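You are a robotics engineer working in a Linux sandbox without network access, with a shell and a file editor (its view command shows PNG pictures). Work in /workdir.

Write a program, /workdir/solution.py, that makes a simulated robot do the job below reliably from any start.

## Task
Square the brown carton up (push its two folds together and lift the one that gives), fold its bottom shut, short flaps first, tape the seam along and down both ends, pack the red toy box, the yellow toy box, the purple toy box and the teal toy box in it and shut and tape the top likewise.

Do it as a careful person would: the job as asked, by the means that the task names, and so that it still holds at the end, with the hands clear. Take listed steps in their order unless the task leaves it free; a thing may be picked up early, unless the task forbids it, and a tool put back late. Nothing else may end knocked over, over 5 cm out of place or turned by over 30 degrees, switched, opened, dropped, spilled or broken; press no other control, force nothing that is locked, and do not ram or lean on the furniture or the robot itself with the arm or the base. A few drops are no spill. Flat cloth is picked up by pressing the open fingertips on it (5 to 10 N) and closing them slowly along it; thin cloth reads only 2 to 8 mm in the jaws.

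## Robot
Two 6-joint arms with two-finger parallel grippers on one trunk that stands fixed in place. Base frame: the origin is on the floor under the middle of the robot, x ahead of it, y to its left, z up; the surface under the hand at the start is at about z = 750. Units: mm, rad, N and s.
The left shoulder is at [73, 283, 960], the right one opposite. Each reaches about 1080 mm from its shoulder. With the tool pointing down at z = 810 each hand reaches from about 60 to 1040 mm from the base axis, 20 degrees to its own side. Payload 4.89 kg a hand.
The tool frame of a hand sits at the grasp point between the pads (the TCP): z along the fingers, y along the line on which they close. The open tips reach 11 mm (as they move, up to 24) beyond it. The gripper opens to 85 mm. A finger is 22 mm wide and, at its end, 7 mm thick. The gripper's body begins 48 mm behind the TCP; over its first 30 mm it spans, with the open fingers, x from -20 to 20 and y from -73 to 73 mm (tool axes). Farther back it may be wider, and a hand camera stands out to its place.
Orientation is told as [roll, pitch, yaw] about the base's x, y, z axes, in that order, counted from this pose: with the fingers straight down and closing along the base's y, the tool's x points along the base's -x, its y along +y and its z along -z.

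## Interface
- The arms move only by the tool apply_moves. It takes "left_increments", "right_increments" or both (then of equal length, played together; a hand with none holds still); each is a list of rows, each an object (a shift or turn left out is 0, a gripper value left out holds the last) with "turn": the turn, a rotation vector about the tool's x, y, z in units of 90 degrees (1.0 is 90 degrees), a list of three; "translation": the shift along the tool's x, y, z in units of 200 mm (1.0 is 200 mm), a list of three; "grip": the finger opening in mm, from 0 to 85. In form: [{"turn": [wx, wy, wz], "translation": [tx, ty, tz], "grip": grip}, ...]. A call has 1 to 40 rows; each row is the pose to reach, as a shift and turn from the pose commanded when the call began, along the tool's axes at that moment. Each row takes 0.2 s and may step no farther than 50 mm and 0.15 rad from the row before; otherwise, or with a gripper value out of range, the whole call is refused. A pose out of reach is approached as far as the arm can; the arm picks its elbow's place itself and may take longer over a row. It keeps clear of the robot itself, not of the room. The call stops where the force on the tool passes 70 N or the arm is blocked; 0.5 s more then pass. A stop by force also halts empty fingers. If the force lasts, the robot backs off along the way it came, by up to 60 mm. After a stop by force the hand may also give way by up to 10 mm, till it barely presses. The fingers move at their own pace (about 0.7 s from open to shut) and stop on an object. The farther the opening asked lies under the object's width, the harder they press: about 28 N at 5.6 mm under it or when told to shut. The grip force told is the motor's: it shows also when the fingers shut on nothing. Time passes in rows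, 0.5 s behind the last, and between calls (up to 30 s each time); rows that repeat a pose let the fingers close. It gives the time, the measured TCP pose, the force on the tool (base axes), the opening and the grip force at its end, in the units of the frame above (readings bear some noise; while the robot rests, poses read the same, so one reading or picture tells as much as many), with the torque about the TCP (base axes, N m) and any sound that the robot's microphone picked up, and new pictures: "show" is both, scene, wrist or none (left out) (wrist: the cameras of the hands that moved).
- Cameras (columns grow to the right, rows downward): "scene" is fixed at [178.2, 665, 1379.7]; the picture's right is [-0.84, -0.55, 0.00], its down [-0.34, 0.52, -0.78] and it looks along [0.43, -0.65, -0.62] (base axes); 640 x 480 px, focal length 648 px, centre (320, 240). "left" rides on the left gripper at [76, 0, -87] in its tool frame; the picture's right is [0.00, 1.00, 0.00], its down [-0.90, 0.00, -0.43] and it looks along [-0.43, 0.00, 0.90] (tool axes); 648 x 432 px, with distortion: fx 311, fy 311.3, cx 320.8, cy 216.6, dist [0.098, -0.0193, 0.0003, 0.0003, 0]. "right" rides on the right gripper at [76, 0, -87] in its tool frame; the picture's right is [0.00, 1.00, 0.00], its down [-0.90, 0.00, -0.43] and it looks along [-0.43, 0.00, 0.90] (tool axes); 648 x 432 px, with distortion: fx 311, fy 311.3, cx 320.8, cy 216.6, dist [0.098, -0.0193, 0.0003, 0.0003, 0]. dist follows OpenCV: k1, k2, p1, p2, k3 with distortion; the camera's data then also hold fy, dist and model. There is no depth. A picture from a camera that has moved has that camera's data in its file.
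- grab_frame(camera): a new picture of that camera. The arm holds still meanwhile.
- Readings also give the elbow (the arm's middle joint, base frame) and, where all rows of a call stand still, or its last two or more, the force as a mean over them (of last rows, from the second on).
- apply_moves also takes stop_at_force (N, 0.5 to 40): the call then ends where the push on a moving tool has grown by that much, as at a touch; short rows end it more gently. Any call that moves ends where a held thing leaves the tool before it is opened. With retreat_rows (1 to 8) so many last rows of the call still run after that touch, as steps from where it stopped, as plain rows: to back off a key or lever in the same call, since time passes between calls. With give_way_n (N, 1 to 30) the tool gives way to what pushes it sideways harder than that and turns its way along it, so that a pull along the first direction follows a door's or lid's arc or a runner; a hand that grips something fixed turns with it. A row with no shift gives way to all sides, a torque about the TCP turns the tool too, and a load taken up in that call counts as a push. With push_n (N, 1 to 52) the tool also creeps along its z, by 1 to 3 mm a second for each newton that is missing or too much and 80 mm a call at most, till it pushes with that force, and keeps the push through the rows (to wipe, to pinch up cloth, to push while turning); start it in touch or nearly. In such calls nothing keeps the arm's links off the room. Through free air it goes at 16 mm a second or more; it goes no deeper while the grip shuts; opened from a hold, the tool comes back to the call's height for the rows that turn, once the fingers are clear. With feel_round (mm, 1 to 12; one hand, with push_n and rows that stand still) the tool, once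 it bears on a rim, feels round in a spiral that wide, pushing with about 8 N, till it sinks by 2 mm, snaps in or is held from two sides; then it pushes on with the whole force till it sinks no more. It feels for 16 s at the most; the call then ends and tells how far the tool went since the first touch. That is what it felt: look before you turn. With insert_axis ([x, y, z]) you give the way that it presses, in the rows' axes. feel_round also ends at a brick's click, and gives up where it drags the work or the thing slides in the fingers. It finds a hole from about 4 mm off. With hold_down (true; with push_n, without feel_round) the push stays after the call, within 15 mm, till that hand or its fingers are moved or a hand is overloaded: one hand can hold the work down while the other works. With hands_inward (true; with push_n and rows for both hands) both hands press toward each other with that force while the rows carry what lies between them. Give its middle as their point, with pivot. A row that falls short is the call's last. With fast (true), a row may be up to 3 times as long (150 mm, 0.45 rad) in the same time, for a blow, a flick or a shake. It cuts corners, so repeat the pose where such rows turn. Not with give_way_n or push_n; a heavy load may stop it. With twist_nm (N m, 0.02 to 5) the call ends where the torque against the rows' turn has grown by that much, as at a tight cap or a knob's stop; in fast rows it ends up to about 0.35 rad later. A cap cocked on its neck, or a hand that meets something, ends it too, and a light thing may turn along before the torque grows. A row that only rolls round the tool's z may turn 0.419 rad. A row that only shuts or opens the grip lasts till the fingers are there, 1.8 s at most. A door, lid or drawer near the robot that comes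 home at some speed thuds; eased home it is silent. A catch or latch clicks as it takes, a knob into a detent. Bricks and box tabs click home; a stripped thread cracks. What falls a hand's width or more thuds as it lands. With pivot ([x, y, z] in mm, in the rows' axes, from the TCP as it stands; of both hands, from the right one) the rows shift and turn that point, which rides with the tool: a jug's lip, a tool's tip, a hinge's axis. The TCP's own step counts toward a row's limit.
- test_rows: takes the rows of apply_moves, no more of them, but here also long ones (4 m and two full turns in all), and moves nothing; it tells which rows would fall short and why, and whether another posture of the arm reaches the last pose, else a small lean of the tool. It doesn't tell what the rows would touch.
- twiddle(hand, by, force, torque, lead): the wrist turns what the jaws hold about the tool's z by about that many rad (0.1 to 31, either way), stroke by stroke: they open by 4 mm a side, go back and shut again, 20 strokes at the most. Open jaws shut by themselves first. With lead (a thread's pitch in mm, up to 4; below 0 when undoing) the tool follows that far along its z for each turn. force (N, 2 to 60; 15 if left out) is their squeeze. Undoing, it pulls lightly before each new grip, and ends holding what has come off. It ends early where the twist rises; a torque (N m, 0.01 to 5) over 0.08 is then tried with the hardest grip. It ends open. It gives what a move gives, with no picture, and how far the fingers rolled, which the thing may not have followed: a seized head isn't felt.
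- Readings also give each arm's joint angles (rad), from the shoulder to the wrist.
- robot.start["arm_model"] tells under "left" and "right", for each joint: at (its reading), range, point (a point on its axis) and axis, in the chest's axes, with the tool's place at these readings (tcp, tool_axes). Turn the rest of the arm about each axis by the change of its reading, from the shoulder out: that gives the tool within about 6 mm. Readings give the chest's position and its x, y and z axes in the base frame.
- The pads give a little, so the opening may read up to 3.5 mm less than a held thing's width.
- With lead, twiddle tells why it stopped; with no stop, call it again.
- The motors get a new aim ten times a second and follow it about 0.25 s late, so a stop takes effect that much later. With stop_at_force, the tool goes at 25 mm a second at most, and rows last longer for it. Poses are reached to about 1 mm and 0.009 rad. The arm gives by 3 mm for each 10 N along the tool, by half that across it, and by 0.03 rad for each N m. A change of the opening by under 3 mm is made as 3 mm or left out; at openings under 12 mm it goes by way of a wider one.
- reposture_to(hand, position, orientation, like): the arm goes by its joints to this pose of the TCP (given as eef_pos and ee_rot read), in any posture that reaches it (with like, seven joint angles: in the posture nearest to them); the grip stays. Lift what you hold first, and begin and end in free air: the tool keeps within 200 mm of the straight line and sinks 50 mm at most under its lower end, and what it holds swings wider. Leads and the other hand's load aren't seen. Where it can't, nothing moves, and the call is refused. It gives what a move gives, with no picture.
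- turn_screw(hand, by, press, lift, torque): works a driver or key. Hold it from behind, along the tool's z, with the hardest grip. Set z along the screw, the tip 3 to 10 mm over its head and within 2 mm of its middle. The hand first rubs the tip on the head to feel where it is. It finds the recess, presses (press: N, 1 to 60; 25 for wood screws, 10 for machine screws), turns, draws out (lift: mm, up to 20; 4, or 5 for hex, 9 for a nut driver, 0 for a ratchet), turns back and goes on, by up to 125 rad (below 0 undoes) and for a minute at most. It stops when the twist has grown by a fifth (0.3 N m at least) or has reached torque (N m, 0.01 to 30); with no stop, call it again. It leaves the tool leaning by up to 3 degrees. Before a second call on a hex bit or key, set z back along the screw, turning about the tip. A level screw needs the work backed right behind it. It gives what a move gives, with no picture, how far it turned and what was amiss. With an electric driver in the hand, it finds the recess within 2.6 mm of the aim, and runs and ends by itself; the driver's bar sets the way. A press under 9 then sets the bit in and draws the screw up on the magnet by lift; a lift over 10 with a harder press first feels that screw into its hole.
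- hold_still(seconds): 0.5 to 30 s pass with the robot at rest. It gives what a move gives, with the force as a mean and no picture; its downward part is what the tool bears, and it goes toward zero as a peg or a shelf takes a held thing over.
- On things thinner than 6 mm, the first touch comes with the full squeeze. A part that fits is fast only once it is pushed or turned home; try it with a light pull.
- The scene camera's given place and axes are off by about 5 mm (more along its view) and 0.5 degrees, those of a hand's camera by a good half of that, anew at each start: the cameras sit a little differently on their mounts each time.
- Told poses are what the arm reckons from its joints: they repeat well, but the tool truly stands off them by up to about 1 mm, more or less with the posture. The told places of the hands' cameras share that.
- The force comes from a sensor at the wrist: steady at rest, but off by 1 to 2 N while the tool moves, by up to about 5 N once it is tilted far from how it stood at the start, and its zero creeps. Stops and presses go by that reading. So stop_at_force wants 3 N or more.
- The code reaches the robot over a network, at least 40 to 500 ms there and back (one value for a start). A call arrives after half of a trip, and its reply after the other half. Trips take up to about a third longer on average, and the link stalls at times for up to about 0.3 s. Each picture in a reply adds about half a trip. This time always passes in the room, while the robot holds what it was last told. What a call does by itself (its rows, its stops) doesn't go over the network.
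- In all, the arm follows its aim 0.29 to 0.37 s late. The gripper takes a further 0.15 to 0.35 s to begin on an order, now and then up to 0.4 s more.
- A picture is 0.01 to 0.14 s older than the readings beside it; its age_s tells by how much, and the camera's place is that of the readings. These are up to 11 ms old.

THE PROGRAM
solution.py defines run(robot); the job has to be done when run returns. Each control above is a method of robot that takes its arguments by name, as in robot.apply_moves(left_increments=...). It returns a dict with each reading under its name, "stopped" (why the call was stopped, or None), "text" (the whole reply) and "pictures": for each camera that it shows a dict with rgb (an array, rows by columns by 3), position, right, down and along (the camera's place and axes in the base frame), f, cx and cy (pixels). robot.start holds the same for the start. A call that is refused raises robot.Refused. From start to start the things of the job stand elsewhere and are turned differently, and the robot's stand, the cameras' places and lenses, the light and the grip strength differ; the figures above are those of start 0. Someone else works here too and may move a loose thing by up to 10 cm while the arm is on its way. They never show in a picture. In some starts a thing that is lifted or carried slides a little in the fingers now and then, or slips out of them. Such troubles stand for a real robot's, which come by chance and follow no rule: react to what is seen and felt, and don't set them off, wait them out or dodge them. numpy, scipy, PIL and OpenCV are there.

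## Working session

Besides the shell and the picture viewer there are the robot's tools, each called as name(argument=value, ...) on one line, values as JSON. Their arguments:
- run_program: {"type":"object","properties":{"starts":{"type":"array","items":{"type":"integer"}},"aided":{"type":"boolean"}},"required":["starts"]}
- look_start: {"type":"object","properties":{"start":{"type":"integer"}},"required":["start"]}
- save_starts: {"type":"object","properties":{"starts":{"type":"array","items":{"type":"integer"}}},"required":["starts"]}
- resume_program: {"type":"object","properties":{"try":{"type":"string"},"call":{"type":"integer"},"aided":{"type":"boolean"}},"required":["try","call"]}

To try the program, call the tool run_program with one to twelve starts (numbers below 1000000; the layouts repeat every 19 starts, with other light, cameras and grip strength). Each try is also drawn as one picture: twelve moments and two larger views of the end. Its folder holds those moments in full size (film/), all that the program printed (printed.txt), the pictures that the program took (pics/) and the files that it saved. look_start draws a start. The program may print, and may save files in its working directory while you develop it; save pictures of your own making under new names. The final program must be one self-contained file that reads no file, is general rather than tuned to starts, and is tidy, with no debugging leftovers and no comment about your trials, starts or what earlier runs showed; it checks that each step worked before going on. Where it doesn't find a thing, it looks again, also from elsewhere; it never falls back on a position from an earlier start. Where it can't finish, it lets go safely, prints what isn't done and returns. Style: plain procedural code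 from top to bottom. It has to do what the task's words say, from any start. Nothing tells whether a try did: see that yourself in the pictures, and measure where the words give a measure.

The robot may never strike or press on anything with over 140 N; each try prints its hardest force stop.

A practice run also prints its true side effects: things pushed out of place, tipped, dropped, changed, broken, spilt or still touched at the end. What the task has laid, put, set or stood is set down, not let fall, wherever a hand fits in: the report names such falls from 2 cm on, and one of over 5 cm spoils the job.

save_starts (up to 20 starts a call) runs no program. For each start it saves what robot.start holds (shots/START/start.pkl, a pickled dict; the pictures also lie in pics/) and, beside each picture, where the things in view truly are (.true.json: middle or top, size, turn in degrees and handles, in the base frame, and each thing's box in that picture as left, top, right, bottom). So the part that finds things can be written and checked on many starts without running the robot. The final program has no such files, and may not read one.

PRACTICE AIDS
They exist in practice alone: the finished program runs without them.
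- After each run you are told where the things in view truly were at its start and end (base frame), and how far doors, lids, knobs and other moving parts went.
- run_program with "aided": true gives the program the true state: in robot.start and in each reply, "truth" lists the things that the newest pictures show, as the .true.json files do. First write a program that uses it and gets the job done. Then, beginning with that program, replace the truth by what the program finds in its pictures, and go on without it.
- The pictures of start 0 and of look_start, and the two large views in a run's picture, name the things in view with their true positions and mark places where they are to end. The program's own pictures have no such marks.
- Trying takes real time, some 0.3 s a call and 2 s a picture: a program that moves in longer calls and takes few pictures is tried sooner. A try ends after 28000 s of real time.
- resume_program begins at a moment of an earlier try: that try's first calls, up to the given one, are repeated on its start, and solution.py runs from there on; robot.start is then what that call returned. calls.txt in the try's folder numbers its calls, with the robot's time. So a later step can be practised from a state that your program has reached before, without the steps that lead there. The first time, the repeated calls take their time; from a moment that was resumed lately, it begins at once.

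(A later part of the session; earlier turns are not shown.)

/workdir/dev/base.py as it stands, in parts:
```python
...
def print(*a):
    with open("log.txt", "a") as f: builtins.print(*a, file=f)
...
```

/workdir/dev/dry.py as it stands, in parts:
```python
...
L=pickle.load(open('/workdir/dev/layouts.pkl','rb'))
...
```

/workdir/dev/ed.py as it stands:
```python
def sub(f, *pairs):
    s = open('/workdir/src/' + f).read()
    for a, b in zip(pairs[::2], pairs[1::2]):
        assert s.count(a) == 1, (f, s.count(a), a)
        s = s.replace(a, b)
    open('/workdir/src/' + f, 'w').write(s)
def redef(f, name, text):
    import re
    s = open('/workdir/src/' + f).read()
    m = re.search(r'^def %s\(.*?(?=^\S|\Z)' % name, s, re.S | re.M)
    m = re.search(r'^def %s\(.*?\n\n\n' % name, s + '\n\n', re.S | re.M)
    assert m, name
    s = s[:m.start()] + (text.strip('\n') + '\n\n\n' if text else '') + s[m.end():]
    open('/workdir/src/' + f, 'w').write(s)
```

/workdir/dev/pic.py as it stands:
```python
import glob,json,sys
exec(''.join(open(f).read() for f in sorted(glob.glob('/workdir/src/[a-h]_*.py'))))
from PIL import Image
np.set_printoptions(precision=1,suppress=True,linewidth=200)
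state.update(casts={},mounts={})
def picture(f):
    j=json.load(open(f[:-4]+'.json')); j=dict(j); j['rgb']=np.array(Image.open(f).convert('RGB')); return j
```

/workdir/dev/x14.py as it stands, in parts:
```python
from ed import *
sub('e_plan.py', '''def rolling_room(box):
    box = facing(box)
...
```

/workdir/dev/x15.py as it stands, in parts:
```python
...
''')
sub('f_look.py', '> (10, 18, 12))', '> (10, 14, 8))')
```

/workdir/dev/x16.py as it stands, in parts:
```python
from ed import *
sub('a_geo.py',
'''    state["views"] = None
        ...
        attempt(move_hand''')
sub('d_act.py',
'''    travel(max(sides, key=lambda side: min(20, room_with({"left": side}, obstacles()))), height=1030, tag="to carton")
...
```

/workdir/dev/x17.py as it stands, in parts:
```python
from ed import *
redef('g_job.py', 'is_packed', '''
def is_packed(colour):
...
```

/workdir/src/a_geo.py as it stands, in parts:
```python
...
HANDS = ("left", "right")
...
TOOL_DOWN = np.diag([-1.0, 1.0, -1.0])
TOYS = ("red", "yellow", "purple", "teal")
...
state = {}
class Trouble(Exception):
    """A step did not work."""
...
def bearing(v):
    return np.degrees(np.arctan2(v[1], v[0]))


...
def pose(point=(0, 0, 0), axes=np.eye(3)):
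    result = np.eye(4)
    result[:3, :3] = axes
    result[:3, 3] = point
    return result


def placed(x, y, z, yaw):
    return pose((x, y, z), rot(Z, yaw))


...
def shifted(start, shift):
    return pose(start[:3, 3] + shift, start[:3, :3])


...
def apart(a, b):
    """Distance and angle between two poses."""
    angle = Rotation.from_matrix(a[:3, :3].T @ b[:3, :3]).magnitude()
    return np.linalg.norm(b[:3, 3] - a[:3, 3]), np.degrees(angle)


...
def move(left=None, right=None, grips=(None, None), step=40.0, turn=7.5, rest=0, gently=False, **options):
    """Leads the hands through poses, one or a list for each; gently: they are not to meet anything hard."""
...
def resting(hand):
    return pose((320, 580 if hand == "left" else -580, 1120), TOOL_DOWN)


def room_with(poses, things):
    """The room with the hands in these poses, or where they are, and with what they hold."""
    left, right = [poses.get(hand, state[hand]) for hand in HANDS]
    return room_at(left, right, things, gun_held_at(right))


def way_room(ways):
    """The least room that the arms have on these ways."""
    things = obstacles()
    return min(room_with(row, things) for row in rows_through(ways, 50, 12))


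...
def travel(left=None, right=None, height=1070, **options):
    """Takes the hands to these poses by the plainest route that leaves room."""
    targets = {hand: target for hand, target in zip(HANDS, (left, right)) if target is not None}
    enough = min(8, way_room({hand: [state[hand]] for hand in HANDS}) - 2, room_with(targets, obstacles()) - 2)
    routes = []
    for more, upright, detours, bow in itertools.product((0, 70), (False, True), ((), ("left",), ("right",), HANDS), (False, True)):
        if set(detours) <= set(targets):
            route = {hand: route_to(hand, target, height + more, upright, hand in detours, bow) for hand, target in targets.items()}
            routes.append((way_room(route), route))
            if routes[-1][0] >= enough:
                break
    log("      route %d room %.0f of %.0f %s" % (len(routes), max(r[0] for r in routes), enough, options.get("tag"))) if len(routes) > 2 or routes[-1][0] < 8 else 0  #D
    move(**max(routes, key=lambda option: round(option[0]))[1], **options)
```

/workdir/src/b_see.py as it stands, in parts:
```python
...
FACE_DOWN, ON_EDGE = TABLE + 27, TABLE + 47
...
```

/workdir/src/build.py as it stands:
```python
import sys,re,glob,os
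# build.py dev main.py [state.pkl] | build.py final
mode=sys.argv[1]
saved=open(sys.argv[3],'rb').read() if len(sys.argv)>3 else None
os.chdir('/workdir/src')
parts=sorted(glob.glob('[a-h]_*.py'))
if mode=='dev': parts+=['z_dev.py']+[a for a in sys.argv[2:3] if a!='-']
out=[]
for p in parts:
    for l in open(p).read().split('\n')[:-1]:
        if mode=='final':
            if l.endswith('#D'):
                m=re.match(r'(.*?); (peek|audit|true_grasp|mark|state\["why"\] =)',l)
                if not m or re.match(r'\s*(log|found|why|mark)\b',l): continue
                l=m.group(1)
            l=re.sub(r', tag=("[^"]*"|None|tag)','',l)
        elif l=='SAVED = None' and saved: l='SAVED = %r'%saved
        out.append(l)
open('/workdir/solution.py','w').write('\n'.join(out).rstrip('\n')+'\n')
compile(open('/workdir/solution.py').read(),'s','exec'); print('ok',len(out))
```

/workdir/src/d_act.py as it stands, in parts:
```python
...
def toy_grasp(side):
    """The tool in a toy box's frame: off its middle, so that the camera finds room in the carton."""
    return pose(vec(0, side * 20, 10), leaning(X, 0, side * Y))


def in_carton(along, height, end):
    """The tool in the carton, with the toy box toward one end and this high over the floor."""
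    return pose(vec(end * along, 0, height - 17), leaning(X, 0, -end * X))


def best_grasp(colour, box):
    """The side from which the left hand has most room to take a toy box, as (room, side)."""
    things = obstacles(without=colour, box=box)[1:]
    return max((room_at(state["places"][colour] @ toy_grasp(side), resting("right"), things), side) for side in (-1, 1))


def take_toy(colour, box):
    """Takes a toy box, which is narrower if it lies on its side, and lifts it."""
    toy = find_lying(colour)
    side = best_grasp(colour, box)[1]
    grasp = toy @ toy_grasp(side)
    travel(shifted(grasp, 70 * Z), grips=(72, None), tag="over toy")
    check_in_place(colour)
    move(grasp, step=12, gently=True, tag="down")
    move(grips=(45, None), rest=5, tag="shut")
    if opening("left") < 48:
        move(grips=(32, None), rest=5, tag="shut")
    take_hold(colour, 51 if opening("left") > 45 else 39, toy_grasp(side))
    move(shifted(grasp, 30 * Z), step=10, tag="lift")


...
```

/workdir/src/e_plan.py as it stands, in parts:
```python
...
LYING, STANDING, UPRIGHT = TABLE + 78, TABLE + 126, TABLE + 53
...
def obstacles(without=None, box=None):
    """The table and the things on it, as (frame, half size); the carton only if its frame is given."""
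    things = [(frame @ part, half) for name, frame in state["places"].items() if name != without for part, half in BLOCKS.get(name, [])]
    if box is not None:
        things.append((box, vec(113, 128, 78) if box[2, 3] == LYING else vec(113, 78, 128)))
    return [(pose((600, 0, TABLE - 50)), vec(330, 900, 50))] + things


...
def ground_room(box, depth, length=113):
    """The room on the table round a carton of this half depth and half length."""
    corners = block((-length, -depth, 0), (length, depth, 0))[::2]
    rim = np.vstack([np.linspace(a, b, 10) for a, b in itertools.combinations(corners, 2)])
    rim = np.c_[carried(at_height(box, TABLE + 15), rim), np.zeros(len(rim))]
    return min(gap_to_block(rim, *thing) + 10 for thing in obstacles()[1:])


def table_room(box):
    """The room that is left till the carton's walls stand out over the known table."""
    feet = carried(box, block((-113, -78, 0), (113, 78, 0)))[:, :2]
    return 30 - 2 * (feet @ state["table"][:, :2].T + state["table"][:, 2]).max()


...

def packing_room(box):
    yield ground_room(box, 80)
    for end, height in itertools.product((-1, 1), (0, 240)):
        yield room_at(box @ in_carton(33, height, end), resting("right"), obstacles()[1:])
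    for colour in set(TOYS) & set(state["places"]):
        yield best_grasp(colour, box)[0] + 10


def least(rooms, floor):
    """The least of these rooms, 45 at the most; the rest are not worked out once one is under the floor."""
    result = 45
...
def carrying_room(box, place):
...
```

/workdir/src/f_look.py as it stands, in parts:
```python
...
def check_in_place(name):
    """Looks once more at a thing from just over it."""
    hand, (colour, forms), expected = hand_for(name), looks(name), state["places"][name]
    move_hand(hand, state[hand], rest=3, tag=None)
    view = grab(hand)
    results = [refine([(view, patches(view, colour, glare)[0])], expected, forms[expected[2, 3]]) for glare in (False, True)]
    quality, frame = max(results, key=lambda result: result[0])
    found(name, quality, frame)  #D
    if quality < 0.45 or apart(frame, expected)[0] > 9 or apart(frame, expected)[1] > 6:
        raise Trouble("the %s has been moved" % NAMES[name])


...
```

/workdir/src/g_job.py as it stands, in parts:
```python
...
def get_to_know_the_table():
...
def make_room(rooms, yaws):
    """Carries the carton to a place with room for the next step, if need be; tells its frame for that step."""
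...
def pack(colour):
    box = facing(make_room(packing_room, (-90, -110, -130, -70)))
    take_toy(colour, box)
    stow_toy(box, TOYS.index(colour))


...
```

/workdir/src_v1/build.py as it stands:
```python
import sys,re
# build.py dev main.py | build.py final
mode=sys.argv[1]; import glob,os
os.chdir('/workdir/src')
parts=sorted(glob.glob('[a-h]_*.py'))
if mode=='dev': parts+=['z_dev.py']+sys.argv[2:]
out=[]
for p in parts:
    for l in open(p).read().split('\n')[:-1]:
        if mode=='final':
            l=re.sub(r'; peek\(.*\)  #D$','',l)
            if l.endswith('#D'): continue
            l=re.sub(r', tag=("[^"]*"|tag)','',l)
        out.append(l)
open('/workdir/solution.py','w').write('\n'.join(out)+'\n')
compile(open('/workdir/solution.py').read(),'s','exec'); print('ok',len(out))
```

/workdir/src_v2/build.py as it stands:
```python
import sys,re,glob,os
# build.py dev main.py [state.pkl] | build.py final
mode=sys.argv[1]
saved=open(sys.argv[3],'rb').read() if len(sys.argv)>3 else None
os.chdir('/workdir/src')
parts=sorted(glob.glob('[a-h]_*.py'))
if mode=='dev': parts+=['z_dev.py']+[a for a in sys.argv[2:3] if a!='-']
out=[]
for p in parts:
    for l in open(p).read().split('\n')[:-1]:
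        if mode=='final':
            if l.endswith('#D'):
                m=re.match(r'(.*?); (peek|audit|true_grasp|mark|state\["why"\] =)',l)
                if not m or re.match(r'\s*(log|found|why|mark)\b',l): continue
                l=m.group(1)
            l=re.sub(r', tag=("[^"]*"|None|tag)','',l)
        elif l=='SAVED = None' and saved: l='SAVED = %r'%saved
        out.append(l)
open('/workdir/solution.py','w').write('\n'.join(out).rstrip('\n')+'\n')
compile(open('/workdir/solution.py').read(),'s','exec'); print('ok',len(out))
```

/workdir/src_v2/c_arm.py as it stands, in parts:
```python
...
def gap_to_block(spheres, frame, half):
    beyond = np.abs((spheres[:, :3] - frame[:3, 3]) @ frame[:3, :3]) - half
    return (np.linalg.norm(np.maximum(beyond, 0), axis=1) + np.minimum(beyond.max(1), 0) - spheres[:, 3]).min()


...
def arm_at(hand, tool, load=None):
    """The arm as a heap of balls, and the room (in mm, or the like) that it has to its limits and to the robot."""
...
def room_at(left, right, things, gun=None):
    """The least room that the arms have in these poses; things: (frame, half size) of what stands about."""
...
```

```bash
cd /workdir/dev; cat > x18.py <<'EOF'
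from ed import *
redef('e_plan.py', 'packing_room', '''
def packing_room(box):
    """The room to reach into the carton, and to take the toy boxes up beside it."""
    yield ground_room(box, 80)
    for end, height in itertools.product((-1, 1), (0, 240)):
        yield room_at(box @ in_carton(33, height, end), resting("right"), obstacles()[1:]) + 10
    for colour in set(TOYS) & set(state["places"]):
        grasp = state["places"][colour] @ toy_grasp(best_grasp(colour, box))
        yield gap_to_block(arm_at("left", grasp)[0], *obstacles(box=box)[-1]) + 8
''')
redef('d_act.py', 'best_grasp', '''
def best_grasp(colour, box):
    """The side from which the left hand has most room to take a toy box."""
    things = obstacles(without=colour, box=box)[1:]
    return max((-1, 1), key=lambda side: room_at(state["places"][colour] @ toy_grasp(side), resting("right"), things))
''')
sub('d_act.py', 'side = best_grasp(colour, box)[1]', 'side = best_grasp(colour, box)',
'''    travel(shifted(grasp, 70 * Z), grips=(72, None), tag="over toy")
''', '''    travel(shifted(grasp, 160 * Z), grips=(72, None), tag="over toy")
    move(shifted(grasp, 70 * Z), step=15, gently=True, tag="near toy")
''')
sub('a_geo.py',
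'''    enough = min(8, way_room({hand: [state[hand]] for hand in HANDS}) - 2, room_with(targets, obstacles()) - 2)
    routes = []
''','''    here, there = room_with({}, obstacles()), room_with(targets, obstacles())
    if there < min(-55, here - 5):
        raise Trouble("the arms have no room where they are to go")
    enough, routes = min(8, here - 2, there - 2), []
''')
sub('f_look.py',
'''    if quality < 0.45 or apart(frame, expected)[0] > 9 or apart(frame, expected)[1] > 6:
''','''    distance, angle = apart(frame, expected)
    if quality < 0.45 or distance > (14 if expected[2, 3] in (FACE_DOWN, ON_EDGE) else 9) or angle > 6:
''')
EOF
python3 x18.py; cd ..; time python3 dev/dry.py 0 v 2>&1 | sed -e 's/\[sq[^]]*\]//; s/\[\(roll\|fold\|tape\)[^]]*\] *//g' | cut -c1-260
```

```text
0 (40s):  
1 (32s):  
2 (39s):  [red 37@455,-285,-90] 
3 (62s):  [red 6@654,-164,-70] [yellow 10@654,-164,-70] [purple 46@674,-104,-110] 
4 (39s):  tape1/lean:-2arms tape2/lean:-2arms
5 (30s):  tape1/lean:-2arms [red 38@448,-200,-110] tape2/lean:-2arms
6 (39s):  tape1/lean:-2arms [red 36@507,-129,-110] tape2/lean:-2arms
7 (25s):  tape1/lean:-2arms tape2/lean:-2arms
8 (32s):  tape1/lean:-2arms tape2/lean:-2arms
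9 (38s):  tape1/lean:-2arms tape2/lean:-2arms
10 (39s):  tape1/lean:-2arms tape2/lean:-2arms
11 (34s):  
12 (31s):  tape1/lean:-2arms tape2/lean:-2arms
13 (45s):  tape1/lean:-2arms tape2/lean:-2arms
14 (27s):  [red 29@537,-255,-110] 
15 (41s):  [red 38@480,-260,-110] 
16 (69s):  [sq 31@794,-213,-70] DRAG fold1/over short:-1Rfar [red 13@694,-133,-110] [yellow 25@674,-153,-130] 
17 (33s):  [red 42@595,-206,-130] 
18 (30s):  [sq 20@412,-182,-60] DRAG tape1/lean:-2arms tape2/lean:-2arms
real	6m16.955s
user	12m0.150s
sys	0m0.152s
```

```bash
cd /workdir; cat > dev/pk.py <<'EOF'
import sys; sys.argv=['',0]
src=open('/workdir/dev/dry.py').read().split("V=len(sys.argv)")[0]; exec(src)
k=3
T.update(L[k]); state.update(heard='',held=None,views=None,loose={'gun',*TOYS},fallen={},mounts={},places={},barred={h:[] for h in HANDS},taped=set(),left=pose((702,345,1016),TOOL_DOWN),right=pose((590,-281,1086),TOOL_DOWN))
get_to_know_the_table(); del state['places']['red']
box=state['box']=placed(674,-189,UPRIGHT,-70)
print(state['centre'],{n:(p[:2,3],round(bearing(p[:3,0]))) for n,p in state['places'].items()})
R=[]
for dx in range(-180,181,20):
  for dy in range(-180,181,20):
    for yaw in (-90,-110,-130,-70,-50,-150,-30):
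      p=placed(state['centre'][0]+dx,state['centre'][1]+dy,UPRIGHT,yaw)
      if ground_room(p,80)<5: continue
      r=list(packing_room(p))
      if min(r)>4: R.append((min(r),p[:2,3],yaw,np.round(r),round(table_room(p)),np.round(list(carrying_room(box,p)))))
for r in sorted(R,key=lambda r:-min(r[0],r[4]+25))[:14]: print(*r[1:])
EOF
python3 dev/pk.py
```

```text
[ 794. -224.] {'gun': (array([1016., -428.]), 55), 'leaflet': (array([926.,  88.]), -56), 'yellow': (array([677.,   7.]), -73), 'purple': (array([452.,  15.]), -52), 'teal': (array([504., 224.]), -70)}
[ 614. -164.] -50 [ 34.  25.  25.  62.  35.  43. 205.  64.] 7 [42. 18.]
[ 614. -144.] -50 [ 23.  29.  29.  62.  48.  30. 188.  48.] 31 [32. 12.]
[ 634. -164.] -50 [ 23.  28.  28.  62.  22.  28. 215.  76.] 40 [45. 26.]
[ 634. -164.] -70 [ 18.  62.  62.  62.  24.  18. 231.  58.] -3 [56. 27.]
[ 614. -124.] -50 [ 11.  35.  35.  62.  61.  17. 171.  33.] 54 [23. 12.]
[ 674. -184.] -130 [ 38.  62.  15.  62.  10.  10. 270. 160.] -6 [63. 25.]
[ 674. -164.] -150 [ 44.  62.  17.  62.  34.   9. 282. 120.] 33 [ 41. -35.]
[ 614. -184.] -50 [ 48.  20.  20.  62.  21.  56. 223.  79.] -16 [52. 26.]
[ 634. -184.] -50 [ 31.  23.  23.  62.   8.  42. 232.  92.] 16 [54. 26.]
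[ 634. -144.] -50 [  8.  33.  33.  62.  35.  15. 198.  61.] 63 [35. 15.]
[ 654. -164.] -130 [ 13.  62.  41.  62.  36.   7. 242. 132.] -14 [56. 26.]
[ 654. -164.] -50 [  6.  31.  31.  62.   9.  15. 226.  89.] 72 [48. 26.]
[ 674. -164.] -110 [ 10.  62.  38.  62.  13.   5. 228. 145.] 0 [63. 15.]
[ 654. -164.] -70 [ 24.  62.  62.  62.  11.   5. 237.  74.] 30 [59. 27.]
```

```bash
cd /workdir/dev; cat > x19.py <<'EOF'
from ed import *
sub('g_job.py', 'make_room(packing_room, (-90, -110, -130, -70))', 'make_room(packing_room, (-90, -110, -130, -70, -50))')
EOF
python3 x19.py; cd ..; python3 dev/dry.py 0 v 3 16 2>&1 | cut -c1-460; grep -h "best " runs/07[458]_start*/log.txt | awk '$2<20 {print $2, $NF, $(NF-1)}' | sort -n | tr '\n' ';'
```

```text
3 (64s): [sq 3] [roll1 30@674,-164,-80] [fold1 23@654,-144,150] [tape1 27@654,-144,150] [roll2 16@674,-204,-70] [roll3 22@674,-204,-70] [red 23@634,-164,-50] [yellow 27@634,-164,-50] [purple 29@674,-124,-90] [fold2 13@674,-144,135] [tape2 17@674,-144,135]
16 (64s): [sq -90] [sq 31@794,-213,-70] DRAG [roll1 19@754,-213,-90] [fold1 15@674,-193,150] fold1/over short:-1Rfar [tape1 23@674,-193,150] [roll2 15@734,-133,-80] [roll3 20@734,-133,100] [red 13@694,-133,-110] [yellow 25@674,-153,-130] [fold2 15@694,-93,135] [tape2 19@694,-93,135]
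9 150 ];9 150 ];10 -90 ];10 135 ];11 -110 ];11 -130 ];11 -80 ];11 -80 ];12 -110 ];12 -120 ];12 -70 ];12 150 ];13 135 ];14 -130 ];14 -80 ];14 -90 ];14 -90 ];14 90 ];15 -130 ];15 -70 ];15 -90 ];15 100 ];15 136 ];17 -110 ];17 -110 ];17 -110 ];17 -80 ];17 135 ];17 136 ];18 -130 ];18 -89 ];18 135 ];19 -70 ];19 90 ];
```

```bash
cd /workdir; python3 dev/tv.py 078 >/dev/null 2>&1; grep -h "      tape" runs/078_start*/log.txt | sort | uniq -c; cd src; python3 build.py dev -
```

```text
      5       tape 00011000000001000
     13       tape 00011000000011000
      1       tape 00011000000111000
      1       tape 00011000001111000
      1       tape 00011000011111000
      1       tape 00011100000001000
      2       tape 00011100111111000
     24       tape 11111111111111111
ok 1803
```

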